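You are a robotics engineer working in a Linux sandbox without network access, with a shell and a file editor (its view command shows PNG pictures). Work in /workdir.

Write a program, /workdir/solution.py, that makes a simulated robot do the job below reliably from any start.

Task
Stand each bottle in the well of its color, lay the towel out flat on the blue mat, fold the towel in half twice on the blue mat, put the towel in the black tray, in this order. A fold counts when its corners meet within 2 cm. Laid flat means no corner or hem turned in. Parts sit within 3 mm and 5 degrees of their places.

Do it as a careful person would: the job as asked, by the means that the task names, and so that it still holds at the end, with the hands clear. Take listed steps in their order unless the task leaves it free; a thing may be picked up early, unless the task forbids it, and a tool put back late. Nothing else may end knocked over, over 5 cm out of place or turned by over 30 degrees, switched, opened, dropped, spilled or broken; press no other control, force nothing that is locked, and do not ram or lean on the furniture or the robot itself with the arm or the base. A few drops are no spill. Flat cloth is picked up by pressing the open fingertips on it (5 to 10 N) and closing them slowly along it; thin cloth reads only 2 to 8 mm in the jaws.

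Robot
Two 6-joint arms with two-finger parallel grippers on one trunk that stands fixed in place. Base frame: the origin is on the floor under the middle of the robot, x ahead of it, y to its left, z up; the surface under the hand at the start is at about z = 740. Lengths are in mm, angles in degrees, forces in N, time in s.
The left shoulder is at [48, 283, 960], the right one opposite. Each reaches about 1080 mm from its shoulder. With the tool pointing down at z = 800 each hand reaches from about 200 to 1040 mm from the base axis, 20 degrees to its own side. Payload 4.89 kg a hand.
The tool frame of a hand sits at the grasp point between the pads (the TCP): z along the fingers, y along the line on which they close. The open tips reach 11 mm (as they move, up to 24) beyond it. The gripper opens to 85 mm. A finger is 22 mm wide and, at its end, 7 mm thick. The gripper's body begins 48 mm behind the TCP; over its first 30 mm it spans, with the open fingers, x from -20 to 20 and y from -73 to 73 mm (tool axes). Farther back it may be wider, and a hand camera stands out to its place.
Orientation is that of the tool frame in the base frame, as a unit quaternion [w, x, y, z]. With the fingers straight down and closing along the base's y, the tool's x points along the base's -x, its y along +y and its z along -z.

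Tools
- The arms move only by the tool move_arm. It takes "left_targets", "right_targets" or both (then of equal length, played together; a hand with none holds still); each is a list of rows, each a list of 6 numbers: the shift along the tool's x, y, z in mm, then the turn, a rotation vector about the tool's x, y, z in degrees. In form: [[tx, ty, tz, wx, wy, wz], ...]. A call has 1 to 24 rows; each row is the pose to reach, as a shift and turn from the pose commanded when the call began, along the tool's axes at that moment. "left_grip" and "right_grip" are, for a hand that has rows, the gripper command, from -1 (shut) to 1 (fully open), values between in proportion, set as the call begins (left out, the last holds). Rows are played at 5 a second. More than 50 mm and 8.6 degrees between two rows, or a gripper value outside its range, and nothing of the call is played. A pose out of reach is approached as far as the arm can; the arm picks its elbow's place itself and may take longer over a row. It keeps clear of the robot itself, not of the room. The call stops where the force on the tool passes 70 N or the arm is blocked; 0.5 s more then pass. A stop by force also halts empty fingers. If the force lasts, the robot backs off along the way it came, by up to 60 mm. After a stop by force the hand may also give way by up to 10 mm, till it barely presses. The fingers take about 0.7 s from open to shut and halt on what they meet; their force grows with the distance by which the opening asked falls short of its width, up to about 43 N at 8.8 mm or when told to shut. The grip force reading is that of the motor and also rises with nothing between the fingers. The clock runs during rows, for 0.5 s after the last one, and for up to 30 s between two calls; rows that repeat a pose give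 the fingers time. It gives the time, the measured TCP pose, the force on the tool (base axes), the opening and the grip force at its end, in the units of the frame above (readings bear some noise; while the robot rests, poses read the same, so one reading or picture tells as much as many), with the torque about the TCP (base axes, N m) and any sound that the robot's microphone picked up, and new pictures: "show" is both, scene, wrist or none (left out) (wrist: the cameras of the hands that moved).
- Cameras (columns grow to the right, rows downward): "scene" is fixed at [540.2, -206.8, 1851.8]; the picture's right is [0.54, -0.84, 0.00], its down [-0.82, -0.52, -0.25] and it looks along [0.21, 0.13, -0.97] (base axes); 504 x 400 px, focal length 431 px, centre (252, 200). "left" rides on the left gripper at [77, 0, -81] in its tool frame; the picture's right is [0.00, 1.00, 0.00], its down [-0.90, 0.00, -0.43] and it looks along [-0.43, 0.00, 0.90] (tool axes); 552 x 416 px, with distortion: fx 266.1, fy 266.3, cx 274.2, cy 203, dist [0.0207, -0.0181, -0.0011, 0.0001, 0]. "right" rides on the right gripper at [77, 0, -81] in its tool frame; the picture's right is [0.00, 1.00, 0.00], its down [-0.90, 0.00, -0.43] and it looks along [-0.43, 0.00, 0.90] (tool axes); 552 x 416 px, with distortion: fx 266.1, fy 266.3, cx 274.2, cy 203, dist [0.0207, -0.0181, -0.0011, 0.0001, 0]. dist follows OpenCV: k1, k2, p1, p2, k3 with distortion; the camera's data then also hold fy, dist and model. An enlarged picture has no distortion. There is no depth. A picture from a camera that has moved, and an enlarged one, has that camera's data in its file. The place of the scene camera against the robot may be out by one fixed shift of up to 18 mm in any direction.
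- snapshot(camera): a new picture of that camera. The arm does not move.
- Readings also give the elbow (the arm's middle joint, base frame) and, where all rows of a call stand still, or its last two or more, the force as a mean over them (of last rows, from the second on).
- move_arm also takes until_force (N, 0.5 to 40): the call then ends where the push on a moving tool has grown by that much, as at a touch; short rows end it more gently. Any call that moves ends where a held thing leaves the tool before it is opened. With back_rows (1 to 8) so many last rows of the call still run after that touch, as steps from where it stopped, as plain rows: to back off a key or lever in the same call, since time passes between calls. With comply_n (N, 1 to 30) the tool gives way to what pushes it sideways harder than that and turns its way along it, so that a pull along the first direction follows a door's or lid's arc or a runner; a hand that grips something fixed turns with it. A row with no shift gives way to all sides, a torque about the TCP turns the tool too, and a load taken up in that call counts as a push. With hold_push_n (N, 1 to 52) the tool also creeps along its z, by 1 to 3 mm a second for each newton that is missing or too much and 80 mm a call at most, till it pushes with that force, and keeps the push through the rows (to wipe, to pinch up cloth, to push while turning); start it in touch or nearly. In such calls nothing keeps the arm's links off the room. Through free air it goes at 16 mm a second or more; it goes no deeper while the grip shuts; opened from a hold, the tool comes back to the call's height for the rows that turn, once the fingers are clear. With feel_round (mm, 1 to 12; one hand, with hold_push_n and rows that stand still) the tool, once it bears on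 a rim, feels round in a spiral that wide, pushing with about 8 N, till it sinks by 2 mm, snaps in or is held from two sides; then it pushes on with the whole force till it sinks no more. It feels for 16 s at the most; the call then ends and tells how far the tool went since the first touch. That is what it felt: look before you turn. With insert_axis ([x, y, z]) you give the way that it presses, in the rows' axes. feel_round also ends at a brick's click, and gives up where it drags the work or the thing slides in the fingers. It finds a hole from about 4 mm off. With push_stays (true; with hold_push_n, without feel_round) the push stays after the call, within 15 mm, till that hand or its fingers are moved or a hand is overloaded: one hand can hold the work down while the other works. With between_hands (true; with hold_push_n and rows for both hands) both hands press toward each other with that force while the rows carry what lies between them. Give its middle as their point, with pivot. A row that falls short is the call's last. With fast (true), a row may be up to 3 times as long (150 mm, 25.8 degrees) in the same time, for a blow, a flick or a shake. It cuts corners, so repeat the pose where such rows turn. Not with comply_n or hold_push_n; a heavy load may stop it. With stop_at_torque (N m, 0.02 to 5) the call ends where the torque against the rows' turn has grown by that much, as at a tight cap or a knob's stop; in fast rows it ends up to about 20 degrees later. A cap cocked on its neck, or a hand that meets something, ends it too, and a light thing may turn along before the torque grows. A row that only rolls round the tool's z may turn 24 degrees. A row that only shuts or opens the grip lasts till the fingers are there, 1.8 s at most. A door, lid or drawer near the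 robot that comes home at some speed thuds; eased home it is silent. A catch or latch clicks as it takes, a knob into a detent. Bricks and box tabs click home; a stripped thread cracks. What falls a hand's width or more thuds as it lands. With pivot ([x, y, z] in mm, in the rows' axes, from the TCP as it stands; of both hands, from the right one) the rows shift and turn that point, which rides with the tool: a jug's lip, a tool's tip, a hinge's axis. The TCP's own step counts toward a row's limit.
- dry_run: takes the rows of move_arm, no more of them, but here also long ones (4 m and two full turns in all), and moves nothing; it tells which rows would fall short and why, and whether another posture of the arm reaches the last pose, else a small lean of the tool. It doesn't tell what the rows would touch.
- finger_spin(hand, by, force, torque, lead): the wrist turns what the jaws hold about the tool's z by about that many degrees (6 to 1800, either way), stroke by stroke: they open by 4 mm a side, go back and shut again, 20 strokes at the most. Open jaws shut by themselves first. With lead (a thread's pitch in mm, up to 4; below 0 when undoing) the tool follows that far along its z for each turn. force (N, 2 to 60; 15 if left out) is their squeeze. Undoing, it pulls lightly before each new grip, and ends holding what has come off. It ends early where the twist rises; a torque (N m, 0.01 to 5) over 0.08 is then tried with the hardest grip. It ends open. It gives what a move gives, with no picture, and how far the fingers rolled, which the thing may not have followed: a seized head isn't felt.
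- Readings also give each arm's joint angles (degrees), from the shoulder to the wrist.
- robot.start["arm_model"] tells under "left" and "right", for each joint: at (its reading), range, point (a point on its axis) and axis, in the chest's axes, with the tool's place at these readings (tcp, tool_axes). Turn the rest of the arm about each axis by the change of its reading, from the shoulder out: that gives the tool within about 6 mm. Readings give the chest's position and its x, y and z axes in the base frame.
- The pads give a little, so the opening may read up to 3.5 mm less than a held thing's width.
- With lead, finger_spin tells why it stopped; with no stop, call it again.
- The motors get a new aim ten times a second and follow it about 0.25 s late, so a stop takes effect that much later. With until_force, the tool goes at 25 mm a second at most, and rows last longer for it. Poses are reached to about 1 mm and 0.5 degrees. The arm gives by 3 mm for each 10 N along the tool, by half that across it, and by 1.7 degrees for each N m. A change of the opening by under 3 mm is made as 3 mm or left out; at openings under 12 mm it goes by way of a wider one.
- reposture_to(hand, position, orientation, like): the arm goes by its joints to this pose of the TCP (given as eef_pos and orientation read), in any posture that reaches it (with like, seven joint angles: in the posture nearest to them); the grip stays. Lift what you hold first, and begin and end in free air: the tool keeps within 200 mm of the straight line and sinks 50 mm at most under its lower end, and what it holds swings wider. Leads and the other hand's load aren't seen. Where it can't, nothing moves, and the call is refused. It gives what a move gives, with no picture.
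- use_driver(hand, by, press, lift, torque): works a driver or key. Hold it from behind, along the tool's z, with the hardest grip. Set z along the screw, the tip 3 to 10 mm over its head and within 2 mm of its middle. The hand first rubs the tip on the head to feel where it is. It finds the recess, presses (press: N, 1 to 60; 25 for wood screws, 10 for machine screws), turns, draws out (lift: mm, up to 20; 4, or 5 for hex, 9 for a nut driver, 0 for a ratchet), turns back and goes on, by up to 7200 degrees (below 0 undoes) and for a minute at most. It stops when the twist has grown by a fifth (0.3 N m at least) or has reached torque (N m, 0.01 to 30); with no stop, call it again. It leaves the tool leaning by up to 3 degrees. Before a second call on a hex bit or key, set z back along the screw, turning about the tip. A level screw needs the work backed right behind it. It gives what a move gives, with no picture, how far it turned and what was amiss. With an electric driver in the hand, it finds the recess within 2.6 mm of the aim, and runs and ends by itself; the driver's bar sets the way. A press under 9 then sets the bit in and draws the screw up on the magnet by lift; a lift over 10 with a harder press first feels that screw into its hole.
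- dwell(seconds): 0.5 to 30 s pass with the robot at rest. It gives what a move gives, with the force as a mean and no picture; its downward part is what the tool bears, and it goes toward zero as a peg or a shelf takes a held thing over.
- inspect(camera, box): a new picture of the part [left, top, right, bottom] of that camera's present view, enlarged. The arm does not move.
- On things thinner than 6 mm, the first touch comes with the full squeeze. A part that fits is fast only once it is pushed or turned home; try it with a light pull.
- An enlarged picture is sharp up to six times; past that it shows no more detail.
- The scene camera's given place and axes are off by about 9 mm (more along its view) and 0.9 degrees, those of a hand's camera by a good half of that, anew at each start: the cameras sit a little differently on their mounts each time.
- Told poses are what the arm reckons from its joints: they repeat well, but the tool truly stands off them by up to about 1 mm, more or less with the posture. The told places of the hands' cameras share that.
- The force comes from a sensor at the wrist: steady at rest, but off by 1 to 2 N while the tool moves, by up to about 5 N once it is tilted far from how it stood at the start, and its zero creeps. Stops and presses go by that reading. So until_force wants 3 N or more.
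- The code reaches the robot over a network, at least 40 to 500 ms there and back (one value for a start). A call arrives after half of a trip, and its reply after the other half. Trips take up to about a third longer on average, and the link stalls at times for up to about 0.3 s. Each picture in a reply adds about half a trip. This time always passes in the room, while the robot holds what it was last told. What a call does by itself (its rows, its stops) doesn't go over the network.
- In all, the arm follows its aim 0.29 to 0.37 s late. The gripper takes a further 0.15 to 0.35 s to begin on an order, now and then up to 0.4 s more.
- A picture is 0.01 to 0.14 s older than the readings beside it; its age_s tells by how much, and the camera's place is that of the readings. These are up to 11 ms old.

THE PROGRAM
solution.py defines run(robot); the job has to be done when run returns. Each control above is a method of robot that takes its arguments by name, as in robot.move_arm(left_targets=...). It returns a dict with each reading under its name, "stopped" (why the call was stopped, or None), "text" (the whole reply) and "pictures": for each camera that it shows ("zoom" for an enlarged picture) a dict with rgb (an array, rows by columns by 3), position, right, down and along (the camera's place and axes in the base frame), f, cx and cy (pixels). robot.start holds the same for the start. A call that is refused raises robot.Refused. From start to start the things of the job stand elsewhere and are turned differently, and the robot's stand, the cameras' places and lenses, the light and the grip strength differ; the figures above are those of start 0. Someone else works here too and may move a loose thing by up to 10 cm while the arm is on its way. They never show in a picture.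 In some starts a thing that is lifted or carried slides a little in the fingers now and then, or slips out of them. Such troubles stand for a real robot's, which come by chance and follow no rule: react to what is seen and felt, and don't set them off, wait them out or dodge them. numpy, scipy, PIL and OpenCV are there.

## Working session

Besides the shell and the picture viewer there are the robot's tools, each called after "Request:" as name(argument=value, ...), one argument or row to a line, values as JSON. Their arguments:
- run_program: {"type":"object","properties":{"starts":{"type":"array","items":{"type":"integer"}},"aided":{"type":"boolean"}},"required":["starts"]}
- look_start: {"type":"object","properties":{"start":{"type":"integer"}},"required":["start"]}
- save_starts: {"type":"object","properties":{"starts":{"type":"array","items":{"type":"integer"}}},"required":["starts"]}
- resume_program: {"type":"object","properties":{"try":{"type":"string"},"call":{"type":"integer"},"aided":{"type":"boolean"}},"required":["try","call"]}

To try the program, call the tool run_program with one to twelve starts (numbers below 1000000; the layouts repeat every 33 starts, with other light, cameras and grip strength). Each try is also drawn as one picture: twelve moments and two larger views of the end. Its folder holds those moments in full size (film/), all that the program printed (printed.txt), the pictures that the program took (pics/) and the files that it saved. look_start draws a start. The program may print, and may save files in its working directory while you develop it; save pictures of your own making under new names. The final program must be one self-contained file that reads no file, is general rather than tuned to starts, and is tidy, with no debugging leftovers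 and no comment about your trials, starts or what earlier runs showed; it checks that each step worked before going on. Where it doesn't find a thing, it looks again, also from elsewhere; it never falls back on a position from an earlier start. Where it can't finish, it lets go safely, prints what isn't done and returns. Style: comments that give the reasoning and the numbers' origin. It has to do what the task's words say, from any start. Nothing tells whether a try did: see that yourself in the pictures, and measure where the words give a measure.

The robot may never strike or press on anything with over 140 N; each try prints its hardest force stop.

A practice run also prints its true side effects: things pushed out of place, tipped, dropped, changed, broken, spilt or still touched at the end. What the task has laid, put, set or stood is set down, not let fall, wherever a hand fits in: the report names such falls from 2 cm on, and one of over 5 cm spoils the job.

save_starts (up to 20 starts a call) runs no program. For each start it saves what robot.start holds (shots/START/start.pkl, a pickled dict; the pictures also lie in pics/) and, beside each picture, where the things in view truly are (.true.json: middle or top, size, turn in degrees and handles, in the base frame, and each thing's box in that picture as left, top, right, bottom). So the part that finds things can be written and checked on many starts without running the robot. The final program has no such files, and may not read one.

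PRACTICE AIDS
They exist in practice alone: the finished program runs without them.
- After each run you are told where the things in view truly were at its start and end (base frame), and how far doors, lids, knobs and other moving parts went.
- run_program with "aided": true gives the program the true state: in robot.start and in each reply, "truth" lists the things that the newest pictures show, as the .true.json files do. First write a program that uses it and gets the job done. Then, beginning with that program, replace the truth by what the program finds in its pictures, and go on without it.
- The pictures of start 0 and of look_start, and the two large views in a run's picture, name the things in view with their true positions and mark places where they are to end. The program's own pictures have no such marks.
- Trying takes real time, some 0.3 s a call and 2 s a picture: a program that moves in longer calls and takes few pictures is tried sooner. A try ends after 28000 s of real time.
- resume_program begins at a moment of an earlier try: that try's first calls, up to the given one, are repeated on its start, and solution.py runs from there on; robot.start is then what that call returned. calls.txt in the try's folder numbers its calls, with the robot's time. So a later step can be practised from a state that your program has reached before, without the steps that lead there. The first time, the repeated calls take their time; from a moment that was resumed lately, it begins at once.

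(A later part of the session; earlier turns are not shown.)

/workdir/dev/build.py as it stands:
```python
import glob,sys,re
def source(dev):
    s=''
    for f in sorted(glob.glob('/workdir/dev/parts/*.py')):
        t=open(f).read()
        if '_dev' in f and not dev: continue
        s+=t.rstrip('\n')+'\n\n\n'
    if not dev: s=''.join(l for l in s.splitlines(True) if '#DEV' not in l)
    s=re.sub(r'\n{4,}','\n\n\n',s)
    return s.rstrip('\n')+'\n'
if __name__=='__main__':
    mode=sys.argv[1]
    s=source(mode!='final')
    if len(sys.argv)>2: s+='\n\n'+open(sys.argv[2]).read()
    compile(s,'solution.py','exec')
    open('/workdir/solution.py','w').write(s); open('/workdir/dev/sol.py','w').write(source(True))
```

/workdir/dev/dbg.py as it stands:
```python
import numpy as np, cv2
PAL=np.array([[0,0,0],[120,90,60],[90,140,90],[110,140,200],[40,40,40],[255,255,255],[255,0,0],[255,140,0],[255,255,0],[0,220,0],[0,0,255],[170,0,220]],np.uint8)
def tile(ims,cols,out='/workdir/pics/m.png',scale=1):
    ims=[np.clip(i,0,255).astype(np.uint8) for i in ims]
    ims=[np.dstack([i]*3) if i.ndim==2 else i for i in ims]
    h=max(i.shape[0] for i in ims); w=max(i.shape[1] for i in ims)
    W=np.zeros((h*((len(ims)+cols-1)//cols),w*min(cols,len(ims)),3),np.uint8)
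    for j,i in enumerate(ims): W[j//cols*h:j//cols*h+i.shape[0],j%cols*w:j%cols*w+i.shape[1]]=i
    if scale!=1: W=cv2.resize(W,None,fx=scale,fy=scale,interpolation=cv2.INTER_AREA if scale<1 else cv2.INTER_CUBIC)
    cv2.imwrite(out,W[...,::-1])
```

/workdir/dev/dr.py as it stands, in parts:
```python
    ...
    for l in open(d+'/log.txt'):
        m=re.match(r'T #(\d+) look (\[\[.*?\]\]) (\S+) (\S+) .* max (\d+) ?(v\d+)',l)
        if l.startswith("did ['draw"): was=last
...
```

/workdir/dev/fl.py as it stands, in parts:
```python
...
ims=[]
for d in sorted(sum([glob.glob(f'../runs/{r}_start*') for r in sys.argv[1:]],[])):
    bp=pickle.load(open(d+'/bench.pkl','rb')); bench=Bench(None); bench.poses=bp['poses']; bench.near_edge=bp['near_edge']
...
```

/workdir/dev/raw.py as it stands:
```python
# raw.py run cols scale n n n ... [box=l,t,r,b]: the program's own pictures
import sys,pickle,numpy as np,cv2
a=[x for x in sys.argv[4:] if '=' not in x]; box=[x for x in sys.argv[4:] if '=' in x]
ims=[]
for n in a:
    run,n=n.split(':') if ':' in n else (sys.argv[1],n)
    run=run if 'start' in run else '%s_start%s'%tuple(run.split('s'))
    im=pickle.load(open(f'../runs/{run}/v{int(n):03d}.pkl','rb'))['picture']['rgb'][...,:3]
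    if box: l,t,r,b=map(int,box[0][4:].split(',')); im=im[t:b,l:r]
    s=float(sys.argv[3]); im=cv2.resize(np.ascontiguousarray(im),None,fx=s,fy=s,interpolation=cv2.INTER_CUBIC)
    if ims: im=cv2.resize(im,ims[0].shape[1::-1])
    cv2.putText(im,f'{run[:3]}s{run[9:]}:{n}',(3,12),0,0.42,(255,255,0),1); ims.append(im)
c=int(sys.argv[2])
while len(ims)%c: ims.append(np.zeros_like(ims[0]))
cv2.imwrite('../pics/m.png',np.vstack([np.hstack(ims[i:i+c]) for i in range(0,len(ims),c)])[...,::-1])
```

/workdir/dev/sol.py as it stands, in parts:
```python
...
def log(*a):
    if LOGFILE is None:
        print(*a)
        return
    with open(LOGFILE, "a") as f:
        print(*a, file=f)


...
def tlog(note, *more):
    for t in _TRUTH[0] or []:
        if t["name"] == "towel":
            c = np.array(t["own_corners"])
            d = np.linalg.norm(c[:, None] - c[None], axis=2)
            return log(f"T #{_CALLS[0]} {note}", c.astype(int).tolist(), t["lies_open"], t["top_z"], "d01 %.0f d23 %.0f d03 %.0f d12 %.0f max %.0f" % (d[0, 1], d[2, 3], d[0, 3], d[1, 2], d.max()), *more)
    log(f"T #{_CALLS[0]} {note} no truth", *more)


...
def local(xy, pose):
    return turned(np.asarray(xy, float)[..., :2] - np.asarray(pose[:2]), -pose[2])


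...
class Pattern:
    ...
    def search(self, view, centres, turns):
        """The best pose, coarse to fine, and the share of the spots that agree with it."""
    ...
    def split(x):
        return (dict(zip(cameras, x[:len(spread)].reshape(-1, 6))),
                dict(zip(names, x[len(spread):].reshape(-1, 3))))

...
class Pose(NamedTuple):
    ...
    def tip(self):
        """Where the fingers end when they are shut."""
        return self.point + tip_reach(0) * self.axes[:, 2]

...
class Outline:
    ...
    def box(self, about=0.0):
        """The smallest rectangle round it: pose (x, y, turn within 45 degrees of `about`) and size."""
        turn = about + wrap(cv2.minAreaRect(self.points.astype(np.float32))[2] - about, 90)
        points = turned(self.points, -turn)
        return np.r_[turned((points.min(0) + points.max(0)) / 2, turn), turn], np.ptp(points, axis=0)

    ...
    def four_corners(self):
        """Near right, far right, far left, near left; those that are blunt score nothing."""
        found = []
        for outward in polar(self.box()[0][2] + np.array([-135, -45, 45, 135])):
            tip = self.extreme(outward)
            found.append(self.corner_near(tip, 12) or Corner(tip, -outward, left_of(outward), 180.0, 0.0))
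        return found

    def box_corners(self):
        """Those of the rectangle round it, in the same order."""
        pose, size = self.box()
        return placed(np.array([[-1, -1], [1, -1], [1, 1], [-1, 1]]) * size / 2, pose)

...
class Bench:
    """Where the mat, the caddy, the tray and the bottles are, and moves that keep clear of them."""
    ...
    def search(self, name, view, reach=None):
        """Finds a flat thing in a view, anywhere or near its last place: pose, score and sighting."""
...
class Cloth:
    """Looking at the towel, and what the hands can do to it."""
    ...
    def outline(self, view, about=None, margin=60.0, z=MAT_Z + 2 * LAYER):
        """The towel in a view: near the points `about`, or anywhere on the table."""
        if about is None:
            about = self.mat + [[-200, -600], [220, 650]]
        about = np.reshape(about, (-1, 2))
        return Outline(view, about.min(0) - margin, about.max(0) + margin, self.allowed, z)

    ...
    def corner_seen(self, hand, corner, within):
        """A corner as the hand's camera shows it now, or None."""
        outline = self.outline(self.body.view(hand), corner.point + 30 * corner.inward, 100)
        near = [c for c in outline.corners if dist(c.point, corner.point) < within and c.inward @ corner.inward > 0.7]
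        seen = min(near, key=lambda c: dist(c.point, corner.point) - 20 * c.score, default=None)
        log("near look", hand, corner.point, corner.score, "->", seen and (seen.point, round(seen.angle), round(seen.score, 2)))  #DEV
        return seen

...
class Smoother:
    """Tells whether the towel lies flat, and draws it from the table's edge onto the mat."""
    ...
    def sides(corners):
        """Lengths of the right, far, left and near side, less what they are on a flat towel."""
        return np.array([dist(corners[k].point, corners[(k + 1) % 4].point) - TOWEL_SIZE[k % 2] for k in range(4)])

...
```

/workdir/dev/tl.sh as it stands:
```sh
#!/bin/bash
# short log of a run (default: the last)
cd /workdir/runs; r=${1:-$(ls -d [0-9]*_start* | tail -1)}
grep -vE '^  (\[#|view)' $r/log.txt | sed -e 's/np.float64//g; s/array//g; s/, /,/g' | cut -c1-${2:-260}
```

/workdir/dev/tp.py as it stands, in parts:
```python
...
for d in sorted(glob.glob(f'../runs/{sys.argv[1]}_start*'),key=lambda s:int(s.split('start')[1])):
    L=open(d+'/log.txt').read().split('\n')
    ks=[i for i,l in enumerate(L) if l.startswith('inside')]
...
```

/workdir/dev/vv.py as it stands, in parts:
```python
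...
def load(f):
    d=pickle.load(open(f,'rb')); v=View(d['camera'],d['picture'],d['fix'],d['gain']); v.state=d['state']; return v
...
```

View /workdir/pics/m.png

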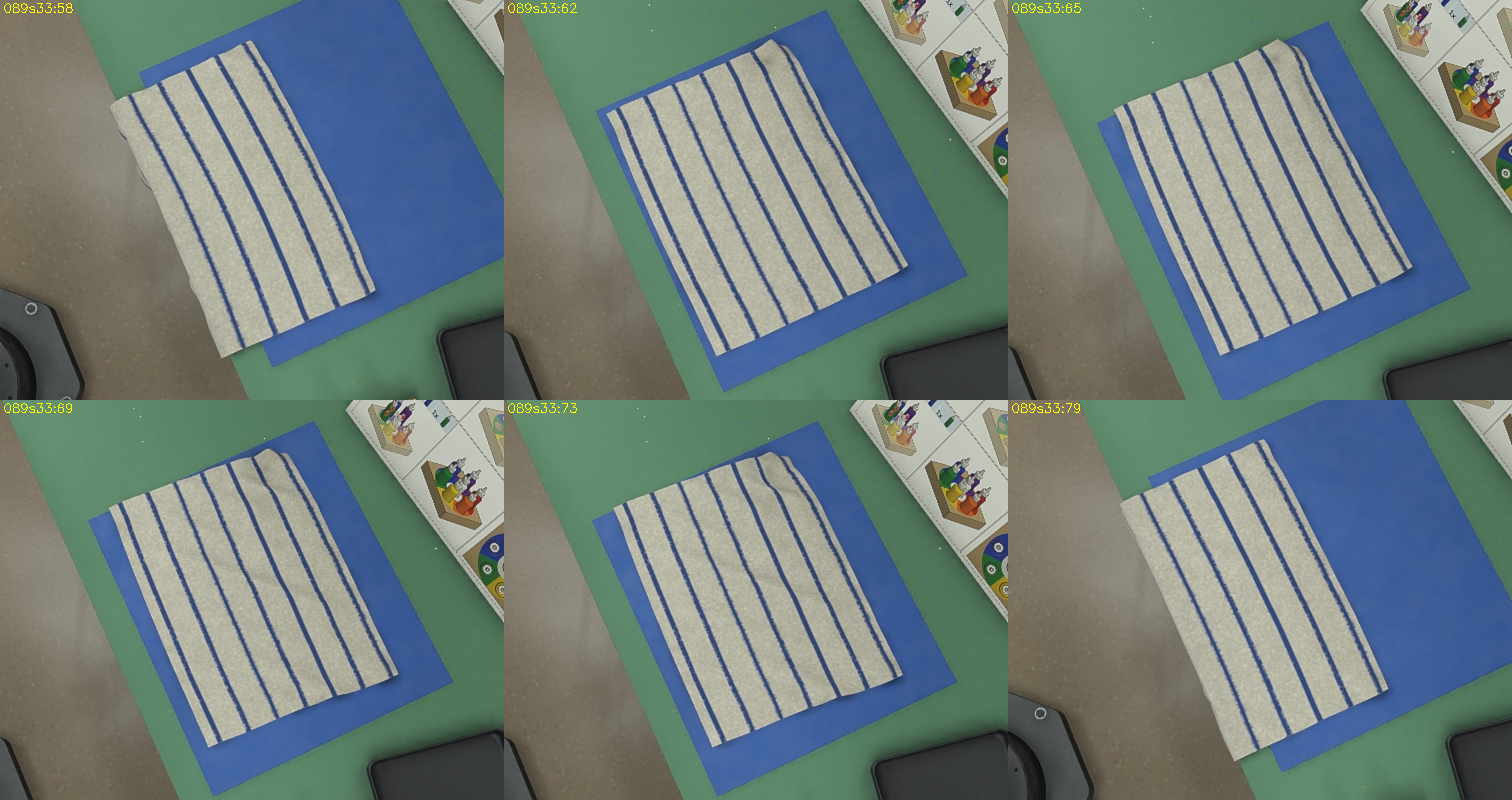

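```bash
cd /workdir/dev; cat > cc.py <<'E'
# cc.py RUNS : flat state before each first fold against the corner gaps after
import sys,re,glob,json,numpy as np
np.set_printoptions(precision=0,suppress=True,linewidth=200)
def T(l):
    m=re.search(r'(\[\[.*?\]\]) (\S+) (\S+)',l); return np.array(json.loads(m.group(1)),float),float(m.group(3))
for r in sys.argv[1:]:
  for d in sorted(glob.glob(f'../runs/{r}_start*'),key=lambda s:int(s.split('start')[1])):
    try: L=open(d+'/log.txt').read().split('\n')
    except: continue
    for i,l in enumerate(L):
        if not l.startswith('== step fold the towel'): continue
        looks=[x for x in L[:i] if x.startswith('T #') and ' look [[' in x]
        if not looks: continue
        c,top=T(looks[-1]); v=re.search(r' v(\d+) ',looks[-1]).group(1)
        ctr=c.mean(0); order=[int(np.argmax((c[:,:2]-ctr[:2])@s)) for s in ([-1,-1],[1,-1],[1,1],[-1,1])]
        c=c[order]; sides=[np.linalg.norm(c[k,:2]-c[(k+1)%4,:2])-(296,396)[k%2] for k in range(4)]
        out=[]
        for x in L[i+1:]:
            if x.startswith('== step') and not ('second' in x or 'tray' in x): break
            if x.startswith('T #') and ' look [[' in x: out.append(T(x)[0][order])
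        if not out or np.linalg.norm(out[0][0]-out[0][3])>200: continue
        s=f"{d.split('/')[-1].replace('_start','s')}:{v} z{(c[:,2]-743).astype(int)} top{top-743:.0f} sides{np.array(sides)} F1 near{out[0][0]-out[0][3]} far{out[0][1]-out[0][2]}"
        for o in out[1:3]: s+=f" max{np.linalg.norm(o[:,None]-o[None],axis=2).max():.0f}"
        print(s)
E
python3 cc.py 072 082 089
```

```text
082s1:73 z[ 9  5 11  0] top11 sides[ -2. -10.  -5.  -8.] F1 near[ 2. -8. 11.] far[ 4. -4.  5.] max12 max9
082s2:54 z[4 0 1 5] top6 sides[-1.  1.  1. -5.] F1 near[-11. -18.  11.] far[-1. -1.  1.] max33 max31
082s4:58 z[0 0 3 0] top8 sides[ 3.  2.  1. -6.] F1 near[ 3. -3.  2.] far[ 3. -4.  1.] max11 max10
082s6:59 z[0 0 0 0] top5 sides[ 2. -2. -3. -6.] F1 near[ 2. -7.  1.] far[ 8. -5.  4.] max299 max299
082s6:91 z[0 0 0 5] top7 sides[ 0. -3. -2. -9.] F1 near[ 7. -5.  3.] far[11. -2.  4.] max304 max304
082s7:56 z[1 0 0 0] top5 sides[ 0. -4. -1. -6.] F1 near[-20.  31.   1.] far[-15.  -5.   1.]
082s7:84 z[11  0  0  0] top11 sides[-4. -2. -3. -8.] F1 near[-16.  35.  12.] far[-16.  -4.  -4.]
082s8:113 z[0 7 0 0] top7 sides[ 0. -2. -2. -4.] F1 near[-20.  33. -10.] far[-18.  -6.   5.]
082s8:157 z[ 0 13  3  3] top13 sides[-3. -3.  0. -4.] F1 near[-24.  31.  -9.] far[-29.  -5.  17.]
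082s11:62 z[0 0 0 0] top7 sides[-3. -2.  1. -4.] F1 near[-31.  35.  -7.] far[-31. -11.   1.]
082s11:79 z[1 0 1 0] top4 sides[ 0.  0.  1. -5.] F1 near[ 3. -8.  1.] far[ 3. -1.  2.] max13 max10
082s13:55 z[0 0 6 2] top8 sides[-1. -6. -1. -4.] F1 near[-18. -21.   5.] far[-3. -2.  1.] max33 max28
082s15:70 z[0 0 0 3] top4 sides[ 1.  0.  1. -4.] F1 near[ 3. -5.  2.] far[ 2. -4.  1.] max299 max299
082s16:85 z[2 0 0 0] top4 sides[ 1. -3.  0. -5.] F1 near[-26.  33.  -8.] far[-26. -11.   1.]
089s3:88 z[1 0 4 0] top12 sides[-13. -11.  -1.   2.] F1 near[-3. -5.  4.] far[-5. -3.  0.] max10 max12
089s5:53 z[0 0 0 0] top5 sides[-3. -2.  1. -4.] F1 near[ 2. -3.  1.] far[-4. -2.  0.] max7 max7
089s9:65 z[0 2 0 0] top5 sides[ 3.  1.  0. -5.] F1 near[ 1. -5.  1.] far[ 0. -3.  2.] max7 max7
089s10:53 z[0 2 0 0] top3 sides[ 1.  0.  1. -4.] F1 near[ 0. -4.  2.] far[-2.  0.  6.] max9 max9
089s12:88 z[ 0  0 21  3] top21 sides[ 1. -9. -8. -1.] F1 near[-3. -9.  1.] far[-3.  2.  5.] max16 max16
089s17:65 z[0 4 0 0] top5 sides[ 0. -6. -1. -2.] F1 near[3. 0. 4.] far[ 4. -3.  3.] max7 max7
089s19:53 z[0 0 0 0] top3 sides[-1. -2.  0. -4.] F1 near[ 3. -8.  2.] far[0. 1. 2.] max13 max10
089s33:83 z[0 6 0 0] top12 sides[  0. -12.  -3.  -9.] F1 near[ 1. -2.  1.] far[ 14. -15.   6.] max25 max25
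089s40:81 z[4 6 0 0] top6 sides[-1. -2.  0. -7.] F1 near[ 4. -3.  6.] far[1. 0. 9.] max8 max6
089s41:67 z[0 0 0 3] top4 sides[ 2.  2. -1. -6.] F1 near[ 4. -6.  1.] far[6. 0. 2.] max14 max11
089s49:79 z[14  0  0  2] top14 sides[ -8.  -8.   1. -11.] F1 near[0. 2. 8.] far[-2. -4.  1.] max8 max7
```

```bash
cd /workdir/dev; ./tl.sh 089_start33 250 | sed -n '/step open #83/,/step turn back/p' | tail -8; grep -n -A14 "step draw #174" ../runs/089_start33/log.txt | cut -c1-250; python3 raw.py x 3 1 089s33:59 089s33:60 089s33:63 089s33:80 089s33:81 089s33:84
```

```text
span 362.7712350721535 stopped in row 8 (right hand): the force on the tool changed by as much as was asked; the commanded pose now lies on the row's line,as far along as the tool got
expected 368.0
T #169 look [[578,194,755],[788,185,743],[790,-207,750],[572,-195,749]] 0.82 778.0 d01 211 d23 218 d03 389 d12 392 max 454 v56 area 0.693 open 0.99 [692.5 -12.    0. ] [212. 395.] [206.4 385. ] [212. 395.] [(792,-208,1.0),(789,185,1.0),(587,179,1.0),
T #174 look [[567,183,662],[788,185,743],[791,-207,750],[571,-195,663]] 0.77 750.0 d01 235 d23 237 d03 378 d12 392 max 458 v58 area 0.695 open 1.00 [692.5 -12.    0. ] [212. 395.] [206.  385.9] [212.  394.8] [(792,-208,1.0),(789,185,1.0),(587,184,1.0
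== step draw #174
wipe [([148.1,  6. ]),([151.4, 10. ])]
T #182 look [[638,197,743],[906,185,743],[933,-191,751],[637,-192,743]] 1.0 762.0 d01 268 d23 296 d03 389 d12 377 max 487 v62 area 0.986 open 1.00 [783.1   2.    0.2] [301.3 396. ] [291.6 391.4] [298. 396.] [(934,-191,1.0),(905,201,0.1),(637,197,1.0)
== step turn back #182
309:== step draw #174
310-wipe [array([148.1,   6. ]), array([151.4,  10. ])]
311-  [#175 474.5s/1107] R[ 776.5 -183.2  838.6] e[0.2 0.8 0.4] F[ 0.4 -0.1  1. ] w0.0 L[772.8 161.4 836.7] e[-0.2  0.  -1.5] F[-0.5  0.7 -0.2] w0.0 {'right_grip': -1.0, 'left_grip': -1.0} 
312-  view 59 right
313-  view 60 left
314-  [#176 476.8s/1111] R[ 776.1 -184.   770.6] e[-0.2 -0.   0.4] F[ 0.3 -0.1  1. ] w0.0 L[772.6 161.5 770.2] e[-0.4  0.1  0. ] F[-0.9  0.2 -0.7] w0.0  
315-  [#177 478.4s/1116] R[ 775.9 -183.9  767.4] e[-0.2  0.1 -3.2] F[-1.3 -0.5  8. ] w0.0 T[3. 6. 1.] lev-0.11 L[772.9 161.5 767.2] e[ 0.3  0.  -3. ] F[-3.6  0.9  7.7] w0.0 T[  0. -11.  -1.] lev0.00 {'hold_push_n': 8.0} 
316-  [#178 485.7s/1148] R[ 922.3 -176.7  767.1] e[-1.7  1.2 -0.3] F[-5.6 -0.3  8.7] w0.0 T[ 2. 15. -1.] lev-0.11 L[922.8 170.6 767.2] e[-1.5 -0.9  0. ] F[-7.8  0.3  8.4] w0.0 T[11.  -1.   1.1] lev-0.11 {'hold_push_n': 8.0, 'until_force': 25.0} 
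317-  [#179 486.9s/1152] R[ 923.3 -177.3  777.9] e[ 1.  -0.6 -4.2] F[0.3 0.  0.6] w0.0 L[924.1 171.2 776.9] e[ 1.3  0.6 -5.3] F[-1.3  1.1 -0.8] w0.0  
318-  [#180 491.8s/1160] L[ 469.8  520.1 1000.8] e[-0.2  0.1  0.8] F[-1.   0.1 -0.6] w0.0 R[ 471.1 -521.4  997.1] e[ 1.1 -1.4 -2.9] F[0.4 0.5 0.4] w0.0  
319-  view 61 scene
320-  view 62 scene
321-T #182 look [[638, 197, 743], [906, 185, 743], [933, -191, 751], [637, -192, 743]] 1.0 762.0 d01 268 d23 296 d03 389 d12 377 max 487 v62 area 0.986 open 1.00 [783.1   2.    0.2] [301.3 396. ] [291.6 391.4] [298. 396.] [(934, -191, 1.0), (905, 201
322-== step turn back #182
323-  [#183 497.1s/1170] L[894.2 161.  838.3] e[0.7 0.1 0.1] F[-1.2  0.3 -0.5] w0.0 {'left_grip': -1.0} 
```

View /workdir/pics/m.png

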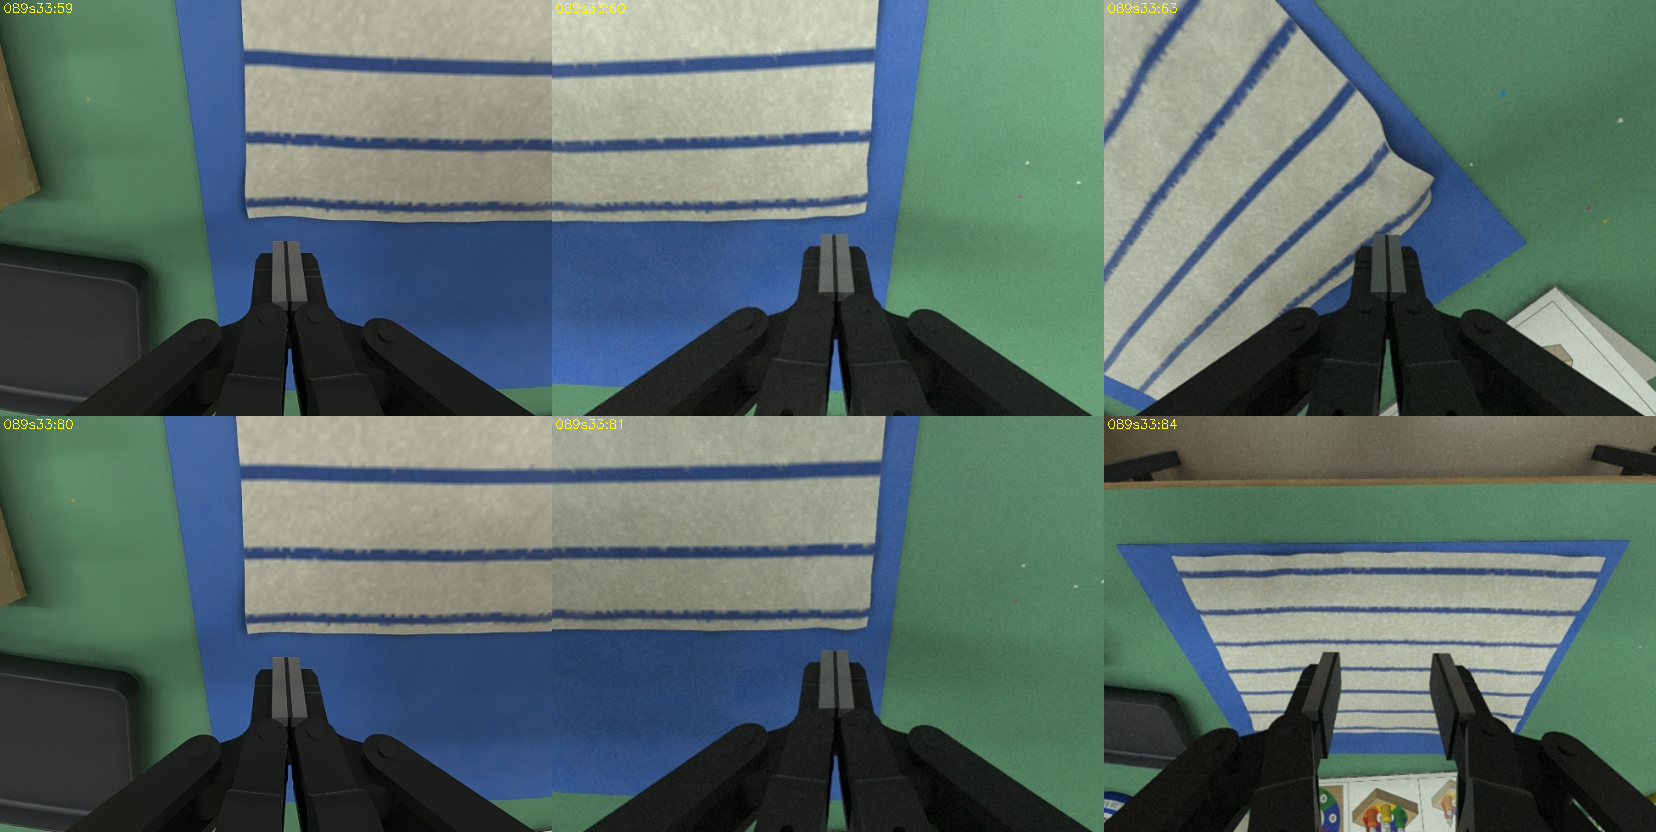

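```bash
cd /workdir/dev; cat > ch.py <<'E'
import sys
from vv import *
def outl(it):
    run,n=it.split(':'); run='%s_start%s'%tuple(run.split('s'))
    v=load(f'../runs/{run}/v{int(n):03d}.pkl'); B=pickle.load(open(f'../runs/{run}/bench.pkl','rb'))
    class Bd: pass
    b=Bench(Bd()); b.poses=B['poses']; b.near_edge=B['near_edge']; c=Cloth(b)
    return c,c.outline(v,c.mat+[[-170,-190],[130,210]])
if __name__=='__main__':
  for it in sys.argv[1:]:
    c,o=outl(it); cs=o.four_corners(); p,s=o.box()
    P=np.array([k.point for k in cs])
    # against straight hems fitted to the middle parts of the sides
    q=local(o.points,p); h=s/2; lines=[]
    for ax,sg in ((1,-1),(0,1),(1,1),(0,-1)):
        m=(sg*q[:,ax]>h[ax]-30)&(np.abs(q[:,1-ax])<h[1-ax]-45); lines.append(np.polyfit(q[m,1-ax],q[m,ax],1))
    Q=local(P,p); d=[]
    for k,(ix,iy) in enumerate(((3,0),(1,0),(1,2),(3,2))):
        dx=(np.polyval(lines[ix],Q[k,1])-Q[k,0])*np.sign(Q[k,0]); dy=(np.polyval(lines[iy],Q[k,0])-Q[k,1])*np.sign(Q[k,1]); d.append((round(dx),round(dy)))
    print(it.ljust(10),'off',np.linalg.norm(P-o.box_corners(),axis=1).round(),'in',d,'sides',Smoother.sides(cs).round(),'ang',[round(k.angle) for k in cs])
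E
python3 ch.py $(python3 cc.py 082 089 | cut -d' ' -f1)
```

```text
082s1:73   off [7. 4. 4. 8.] in [(7, -5), (-7, -1), (-3, 4), (5, 0)] sides [ 1. -9.  1. -3.] ang [91, 91, 97, 96]
082s2:54   off [7. 2. 0. 5.] in [(5, 5), (-3, -1), (-2, -2), (2, 1)] sides [ 1.  1.  1. -5.] ang [102, 88, 88, 95]
082s4:58   off [5. 1. 1. 6.] in [(2, 3), (-2, 0), (-3, -1), (2, 1)] sides [ 3.  3.  5. -6.] ang [96, 90, 87, 95]
082s6:59   off [7. 3. 3. 7.] in [(3, 0), (-3, 1), (-1, 0), (5, 1)] sides [ 1. -6. -0. -7.] ang [95, 97, 95, 95]
082s6:91   off [10.  4.  3.  7.] in [(4, -1), (-4, 2), (-3, 0), (7, -2)] sides [ 0. -7. -0. -8.] ang [93, 97, 92, 93]
082s7:56   off [8. 4. 1. 9.] in [(5, -1), (-4, 1), (-3, -2), (6, 1)] sides [ 1. -5.  1. -4.] ang [93, 95, 91, 96]
082s7:84   off [9. 2. 2. 8.] in [(6, -2), (-3, -1), (-2, 0), (6, 2)] sides [-1. -3. -0. -5.] ang [95, 92, 95, 99]
082s8:113  off [7. 1. 4. 7.] in [(5, 0), (-8, -3), (-1, 2), (4, -2)] sides [ 3. -3.  0. -3.] ang [96, 83, 97, 91]
082s8:157  off [5. 2. 2. 5.] in [(2, 4), (-2, -1), (-2, 1), (2, 2)] sides [ 2. -1.  2. -6.] ang [97, 91, 92, 93]
082s11:62  off [7. 6. 2. 3.] in [(3, 2), (2, 1), (-2, 1), (2, 1)] sides [-2. -2.  3. -3.] ang [97, 98, 93, 93]
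082s11:79  off [4. 2. 1. 6.] in [(2, 2), (-3, 1), (-4, -1), (3, 2)] sides [ 4. -1.  3. -5.] ang [93, 92, 87, 96]
082s13:55  off [7. 5. 3. 8.] in [(4, -1), (-1, 3), (-6, 1), (5, 0)] sides [-0. -6.  3. -4.] ang [91, 102, 93, 96]
082s15:70  off [5. 2. 2. 5.] in [(3, 3), (-3, 0), (-2, 2), (1, 0)] sides [ 1. -2.  2. -6.] ang [97, 91, 95, 94]
082s16:85  off [6. 2. 2. 5.] in [(2, 3), (0, 1), (-5, 0), (3, 3)] sides [ 2. -2.  3. -6.] ang [96, 93, 87, 95]
089s3:88   off [11. 13.  1.  4.] in [(4, 3), (1, -8), (-1, 1), (4, 1)] sides [-11.  -8.   2.   0.] ang [97, 91, 89, 94]
089s5:53   off [7. 6. 1. 6.] in [(4, 3), (0, 2), (-3, -1), (4, 0)] sides [-2. -4.  2. -5.] ang [102, 101, 89, 94]
089s9:65   off [5. 2. 1. 7.] in [(2, 3), (-3, -1), (-2, -1), (3, 2)] sides [ 2. -0.  2. -7.] ang [94, 91, 91, 98]
089s10:53  off [4. 3. 1. 6.] in [(2, 2), (-1, 0), (-2, -1), (2, 2)] sides [ 2. -0.  3. -5.] ang [96, 93, 90, 96]
089s12:88  off [3. 6. 1. 7.] in [(3, -1), (-2, 1), (-6, -1), (2, 0)] sides [ 3. -1.  3. -2.] ang [91, 91, 89, 95]
089s17:65  off [6. 2. 7. 7.] in [(3, -1), (-7, 1), (-1, 0), (5, 0)] sides [ 2. -8. -0. -3.] ang [90, 93, 97, 97]
089s19:53  off [6. 5. 1. 7.] in [(3, 2), (-2, 1), (-2, -1), (4, 1)] sides [-1. -3.  1. -6.] ang [96, 95, 87, 97]
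089s33:83  off [8. 2. 9. 7.] in [(4, 1), (-4, 1), (-6, 8), (4, 2)] sides [  2. -10.   5.  -9.] ang [94, 90, 101, 99]
089s40:81  off [9. 3. 2. 8.] in [(7, -1), (-6, 0), (-4, 1), (3, 0)] sides [ 1. -4.  2. -7.] ang [93, 92, 92, 91]
089s41:67  off [8. 1. 2. 5.] in [(2, 2), (-4, 0), (-2, 0), (4, 1)] sides [ 3.  1.  1. -6.] ang [95, 88, 92, 97]
089s49:79  off [13.  4.  2.  9.] in [(11, -3), (-9, 2), (-3, 1), (5, -2)] sides [-4. -8.  0. -7.] ang [87, 92, 92, 91]
```

```bash
cd /workdir/dev; cat > dr.py <<'E'
# dr.py RUNS : each draw-out: which true corner the hand holds, how long, what end was chosen
import sys,re,glob,json,numpy as np
for r in sys.argv[1:]:
  for d in sorted(glob.glob(f'../runs/{r}_start*'),key=lambda s:int(s.split('start')[1])):
    L=open(d+'/log.txt').read().split('\n'); out=[]; tip=None; c=None; near=''
    for i,l in enumerate(L):
        if l.startswith('== step'): out.append('|'+l.split()[2])
        m=re.search(r' L\[ *([-\d.]+) +([-\d.]+) +([-\d.]+) *\]',l)
        if m: tip=np.array([float(x) for x in m.groups()])
        if l.startswith('near look'):
            m=re.search(r', (\d+), ([\d.]+)\)$',l); near+=l.split()[2][0]+(m.group(2)[:3] if m else '-')
        if l.startswith('T #') and ' look ' in l:
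            m=re.search(r'(\[\[.*?\]\])',l); c=np.array(json.loads(m.group(1)),float) if m and 'no truth' not in l else None; v=re.search(r' v(\d+) ',l).group(1)
        if l.startswith('drawn'):
            h=np.linalg.norm(c[:,:2]-tip[:2],axis=1); k=int(h.argmin())
            out.append(f"{near} v{v}[c{k}:{h[k]:.0f} opp{h[(k+2)%4]:.0f} ->{l.split()[1]},{l.split()[2]}]"); near=''
        if l.startswith('span'): out.append(f"{near} S{float(l.split()[1]):.0f}"); near=''
        if l.startswith('expected'): out[-1]+=f"/{float(l.split()[1]):.0f}"
        if l.startswith('SPOILED'): out.append('!'+l[8:30]); near=''
        if l.startswith('== step fold the'): break
    print(d.split('/')[-1].replace('_start','s'),' '.join(out))
E
python3 dr.py 089 082
```

```text
089s3 |open l1.0 v43[c2:12 opp402 ->418,0.94] l0.4 v46[c0:81 opp352 ->357,0.15] l- v50[c2:14 opp415 ->416,0.94] l1.0 v53[c0:20 opp382 ->397,0.23] r0.3 S393/342 l1.0 S351/342 !the towel does not lie |open l1.0 v64[c3:92 opp404 ->408,0.94] l0.8 v67[c1:36 opp424 ->427,1.0] r1.0 S436/368 r0.8 S381/368 |draw |turn |fold
089s5 |open l1.0 v41[c3:19 opp424 ->424,1.0] r1.0 S440/368 l1.0 S368/368 |draw |fold
089s9 |open l0.5 v47[c3:39 opp388 ->387,0.43] l0.4 v50[c1:101 opp389 ->390,1.0] l1.0 v53[c3:21 opp438 ->438,1.0] r1.0 S447/368 l1.0 S368/368 |draw |fold
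089s10 |open l1.0 v41[c3:16 opp438 ->440,1.0] r1.0 S446/368 l1.0 S364/368 |draw |fold
089s12 |open l0.7 v45[c2:47 opp334 ->368,0.72] l0.5 v48[c1:3 opp243 ->378,0.8] l1.0 v51[c2:10 opp356 ->370,1.0] l0.6 v54[c0:3 opp318 ->370,0.17] r0.3 S379/342 !the fingers closed on  |lay !stopped in row 3 (righ |open l0.1 v67[c2:72 opp371 ->385,0.02] l0.0 v70[c0:16 opp360 ->400,0.1] l0.1 v73[c2:18 opp393 ->385,0.09] l0.2 v76[c0:16 opp439 ->439,0.03] r0.1 S457/316 l1.0 S353/342 |draw |fold
089s14 |open l0.0 v63[c1:26 opp359 ->361,1.0] l1.0 v66[c3:20 opp389 ->417,0.77] l0.2 v69[c1:20 opp380 ->380,0.3] l0.4 v72[c3:24 opp389 ->405,0.23] r0.1 S432/316 r- S362/342 !the towel does not lie |open l1.0 v84[c3:16 opp399 ->404,0.36] l0.4 v87[c1:7 opp403 ->404,1.0] l1.0 v90[c3:19 opp433 ->435,1.0] r1.0 S430/368 r- S325/342 !the towel does not lie |open !the fingers closed on  |open l1.0 v105[c0:1 opp435 ->435,0.39] r0.7 S442/368 l0.3 S295/342 !no free corner shows |open !stopped in row 16 (lef |open l1.0 v119[c0:18 opp375 ->396,0.13] l0.1 v122[c2:3 opp356 ->359,1.0] l1.0 v125[c0:21 opp416 ->435,0.1] r0.1 S458/342 r1.0 S365/368
089s17 |open l0.8 v50[c2:29 opp416 ->417,1.0] l1.0 v53[c0:19 opp388 ->423,0.44] r0.4 S437/342 r1.0 S365/368 |draw |fold
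089s19 |open l0.6 v41[c3:15 opp423 ->425,1.0] r1.0 S431/368 l1.0 S368/368 |draw |fold
089s33 |open l1.0 v41[c2:1 opp408 ->408,1.0] l1.0 v44[c0:21 opp415 ->417,0.36] l0.3 v47[c2:64 opp391 ->390,1.0] l1.0 v50[c0:25 opp428 ->428,0.2] r0.2 S426/342 r1.0 S363/368 |draw |turn |draw |draw |lay l1.0r1.0 S367/368 |draw |fold
089s40 |open l0.1 v66[c3:23 opp417 ->417,1.0] l1.0 v69[c1:22 opp442 ->443,1.0] r1.0 S454/368 l1.0 S360/368 |draw |fold
089s41 |open l1.0 v55[c2:20 opp443 ->443,0.29] r0.2 S451/342 r1.0 S371/368 |draw |fold
089s49 |open l0.6 v51[c1:67 opp276 ->276,1.0] !the fingers closed on  |open l0.4 v58[c3:34 opp354 ->356,1.0] l1.0 v61[c1:19 opp412 ->411,0.37] l0.2 v64[c2:54 opp411 ->396,0.95] l0.8 v67[c1:15 opp437 ->437,0.67] r0.8 S436/368 l1.0 S359/368 |draw |fold
082s0 |open l1.0 v41[c2:3 opp407 ->415,0.22] l0.1 v44[c0:21 opp449 ->448,0.05] r0.0 S449/316 r1.0 S342/342 |draw |lay l1.0r1.0 S368/368 |draw |lay l1.0r1.0 S369/368 |draw |open l0.0 v73[c2:32 opp443 ->442,0.15] r0.1 S450/316 l1.0 S332/342 |draw |lay l1.0r1.0 S363/368 |draw |lay l1.0r1.0 S369/368 |draw |open
082s1 |open l0.8 v39[c2:35 opp433 ->435,1.0] !the towel slipped from |open !stopped in row 24 (lef |open l1.0 v48[c3:54 opp411 ->412,0.06] l0.4 v51[c1:32 opp372 ->393,0.11] l0.1 v54[c3:33 opp411 ->411,1.0] !the fingers closed on  |open l0.4 v60[c3:3 opp378 ->378,1.0] l1.0 v63[c1:12 opp422 ->425,0.94] r1.0 S453/368 l1.0 S368/368 |draw |fold
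082s2 |open l0.6 v41[c2:36 opp410 ->411,1.0] l1.0 v44[c0:23 opp444 ->434,0.83] r0.6 S450/368 l0.9 S364/368 |draw |fold
082s4 |open !the fingers closed on  |open l0.1 v45[c1:25 opp386 ->387,1.0] l1.0 v48[c3:16 opp433 ->436,0.44] r1.0 S448/368 l1.0 S370/368 |draw |fold
082s6 |open l0.4 v39[c2:8 opp394 ->399,1.0] l- v43[c0:13 opp399 ->399,1.0] l1.0 v46[c2:92 opp375 ->376,1.0] l0.5 v49[c0:7 opp426 ->436,0.7] r0.9 S454/368 r1.0 S374/368 |draw |fold
082s7 |open l0.1 v43[c3:36 opp383 ->390,1.0] l1.0 v46[c1:25 opp427 ->430,1.0] r1.0 S452/368 l1.0 S373/368 |draw |fold
082s8 |open l1.0 v97[c2:20 opp438 ->437,0.94] !the fingers closed on  |open l0.7 v103[c1:8 opp430 ->431,1.0] r1.0 S436/368 l1.0 S365/368 |draw |fold
082s11 |open l0.6 v41[c3:25 opp410 ->413,0.03] l0.0 v44[c1:24 opp440 ->441,0.44] r1.0 S453/342 l1.0 S361/368 |draw |lay l1.0r1.0 S370/368 |draw |fold
082s13 |open l0.7 v39[c2:16 opp438 ->437,1.0] r1.0 S436/368 r1.0 S334/368 !no free corner shows |lay l1.0r1.0 S373/368 |draw |fold
082s15 |open l0.9 v56[c3:14 opp436 ->436,1.0] r1.0 S446/368 l1.0 S367/368 |draw |draw |fold
082s16 |open l0.7 v43[c1:70 opp285 ->286,1.0] l1.0 v46[c3:14 opp389 ->393,0.31] l0.5 v49[c1:20 opp432 ->435,0.44] r1.0 S450/368 l1.0 S368/368 |draw |lay l1.0r1.0 S334/325 |draw |fold
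082s18 |open l0.4 v43[c1:39 opp382 ->385,0.56] !the fingers closed on  |open l0.7 v50[c2:87 opp426 ->428,0.7] r0.7 S426/368 r1.0 S395/368 !the towel was not foun !the towel was not foun !the towel was not foun !the towel was not foun !the towel was not foun !the towel was not foun !the towel was not foun !the towel was not foun !the towel was not foun !the towel was not foun !the towel was not foun !the towel was not foun !the towel was not foun !the towel was not foun !the towel was not foun !the towel was not foun !the towel was not foun !the towel was not foun !the towel was not foun !the towel was not foun !the towel was not foun !the towel was not foun !the towel was not foun !the towel was not foun !the towel was not foun !the towel was not foun !the towel was not foun !the towel was not foun !the towel was not foun !the towel was not foun !the towel was not foun !the towel was not foun !the towel was not foun !the towel was not foun !the towel was not foun !the towel was not foun !the towel was not foun !the towel was not foun !the towel was not foun !the towel was not foun !the towel was not foun !the towel was not foun !the towel was not foun !the towel was not foun !the towel was not foun !the towel was not foun !the towel was not foun !the towel was not foun !the towel was not foun !the towel was not foun !the towel was not foun !the towel was not foun !the towel was not foun !the towel was not foun !the towel was not foun !the towel was not foun !the towel was not foun !the towel was not foun !the towel was not foun !the towel was not foun !the towel was not foun !the towel was not foun !the towel was not foun !the towel was not foun !the towel was not foun !the towel was not foun !the towel was not foun !the towel was not foun
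```

```bash
cd /workdir/dev; cat raw.py; grep -h "corner view" -B2 ../runs/089_start*/log.txt | grep -c view; for s in 3 5 9 10 12 17 19 40 41 49; do n=$(grep -B2 "corner view" ../runs/089_start$s/log.txt | grep "^  view" | awk '{print $2}' | head -1); echo -n "089s$s:$n "; done > /tmp/cv.txt; cat /tmp/cv.txt; python3 raw.py x 5 2 $(cat /tmp/cv.txt) box=160,90,320,210
```

```text
# raw.py run cols scale n n n ... [box=l,t,r,b]: the program's own pictures
import sys,pickle,numpy as np,cv2
a=[x for x in sys.argv[4:] if '=' not in x]; box=[x for x in sys.argv[4:] if '=' in x]
ims=[]
for n in a:
    run,n=n.split(':') if ':' in n else (sys.argv[1],n)
    run=run if 'start' in run else '%s_start%s'%tuple(run.split('s'))
    im=pickle.load(open(f'../runs/{run}/v{int(n):03d}.pkl','rb'))['picture']['rgb'][...,:3]
    if box: l,t,r,b=map(int,box[0][4:].split(',')); im=im[t:b,l:r]
    s=float(sys.argv[3]); im=cv2.resize(np.ascontiguousarray(im),None,fx=s,fy=s,interpolation=cv2.INTER_CUBIC)
    if ims: im=cv2.resize(im,ims[0].shape[1::-1])
    cv2.putText(im,f'{run[:3]}s{run[9:]}:{n}',(3,12),0,0.42,(255,255,0),1); ims.append(im)
c=int(sys.argv[2])
while len(ims)%c: ims.append(np.zeros_like(ims[0]))
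cv2.imwrite('../pics/m.png',np.vstack([np.hstack(ims[i:i+c]) for i in range(0,len(ims),c)])[...,::-1])
22
089s3:95 089s5:60 089s9:72 089s10:60 089s12:95 089s17:72 089s19:60 089s40:88 089s41:74 089s49:86 
```

View /workdir/pics/m.png

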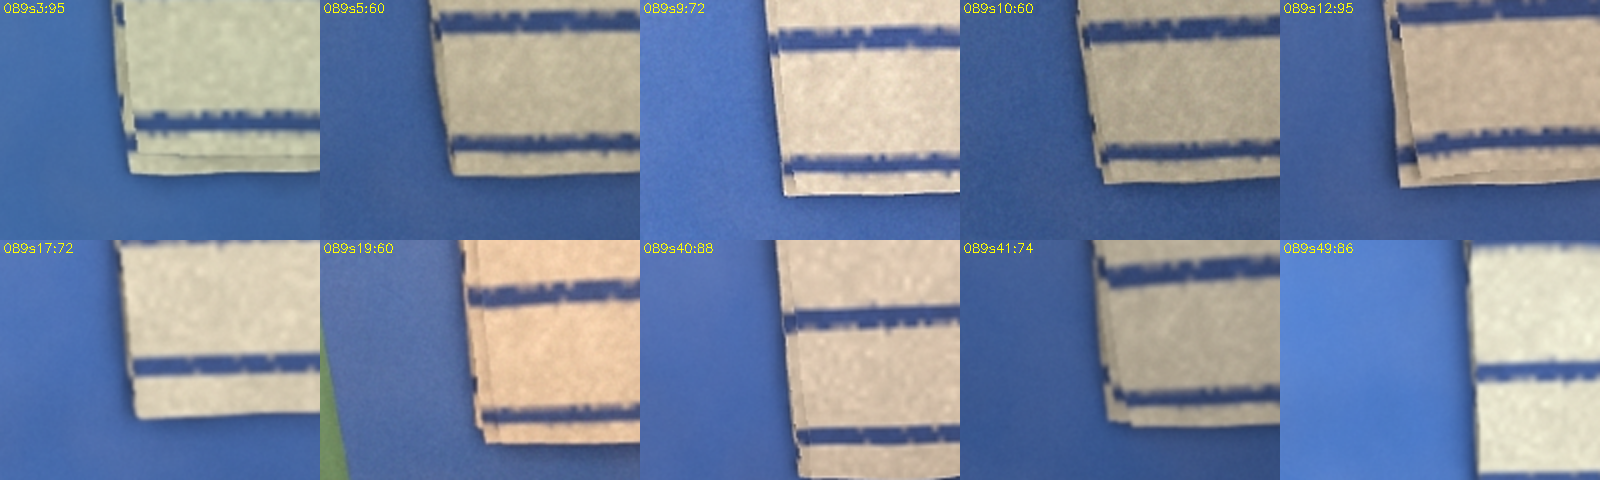

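```bash
cd /workdir/dev; ls ../runs/082_start2/v0[56]*.pkl | tail -12 | xargs -n1 basename | tr '\n' ' '; grep -E "^  view 6[0-9]" ../runs/082_start2/log.txt ../runs/082_start13/log.txt | cut -d/ -f3- | tr '\n' ';'; python3 raw.py x 3 1 082s2:62 082s2:64 082s2:67 082s13:63 082s13:65 082s13:68
```

```text
v057.pkl v058.pkl v059.pkl v060.pkl v061.pkl v062.pkl v063.pkl v064.pkl v065.pkl v066.pkl v067.pkl v068.pkl 082_start2/log.txt:  view 60 right;082_start2/log.txt:  view 61 scene;082_start2/log.txt:  view 62 scene;082_start2/log.txt:  view 63 scene;082_start2/log.txt:  view 64 right;082_start2/log.txt:  view 65 scene;082_start2/log.txt:  view 66 right;082_start2/log.txt:  view 67 right;082_start2/log.txt:  view 68 right;082_start13/log.txt:  view 60 left;082_start13/log.txt:  view 61 right;082_start13/log.txt:  view 62 scene;082_start13/log.txt:  view 63 scene;082_start13/log.txt:  view 64 scene;082_start13/log.txt:  view 65 right;082_start13/log.txt:  view 66 scene;082_start13/log.txt:  view 67 right;082_start13/log.txt:  view 68 right;082_start13/log.txt:  view 69 right;
```

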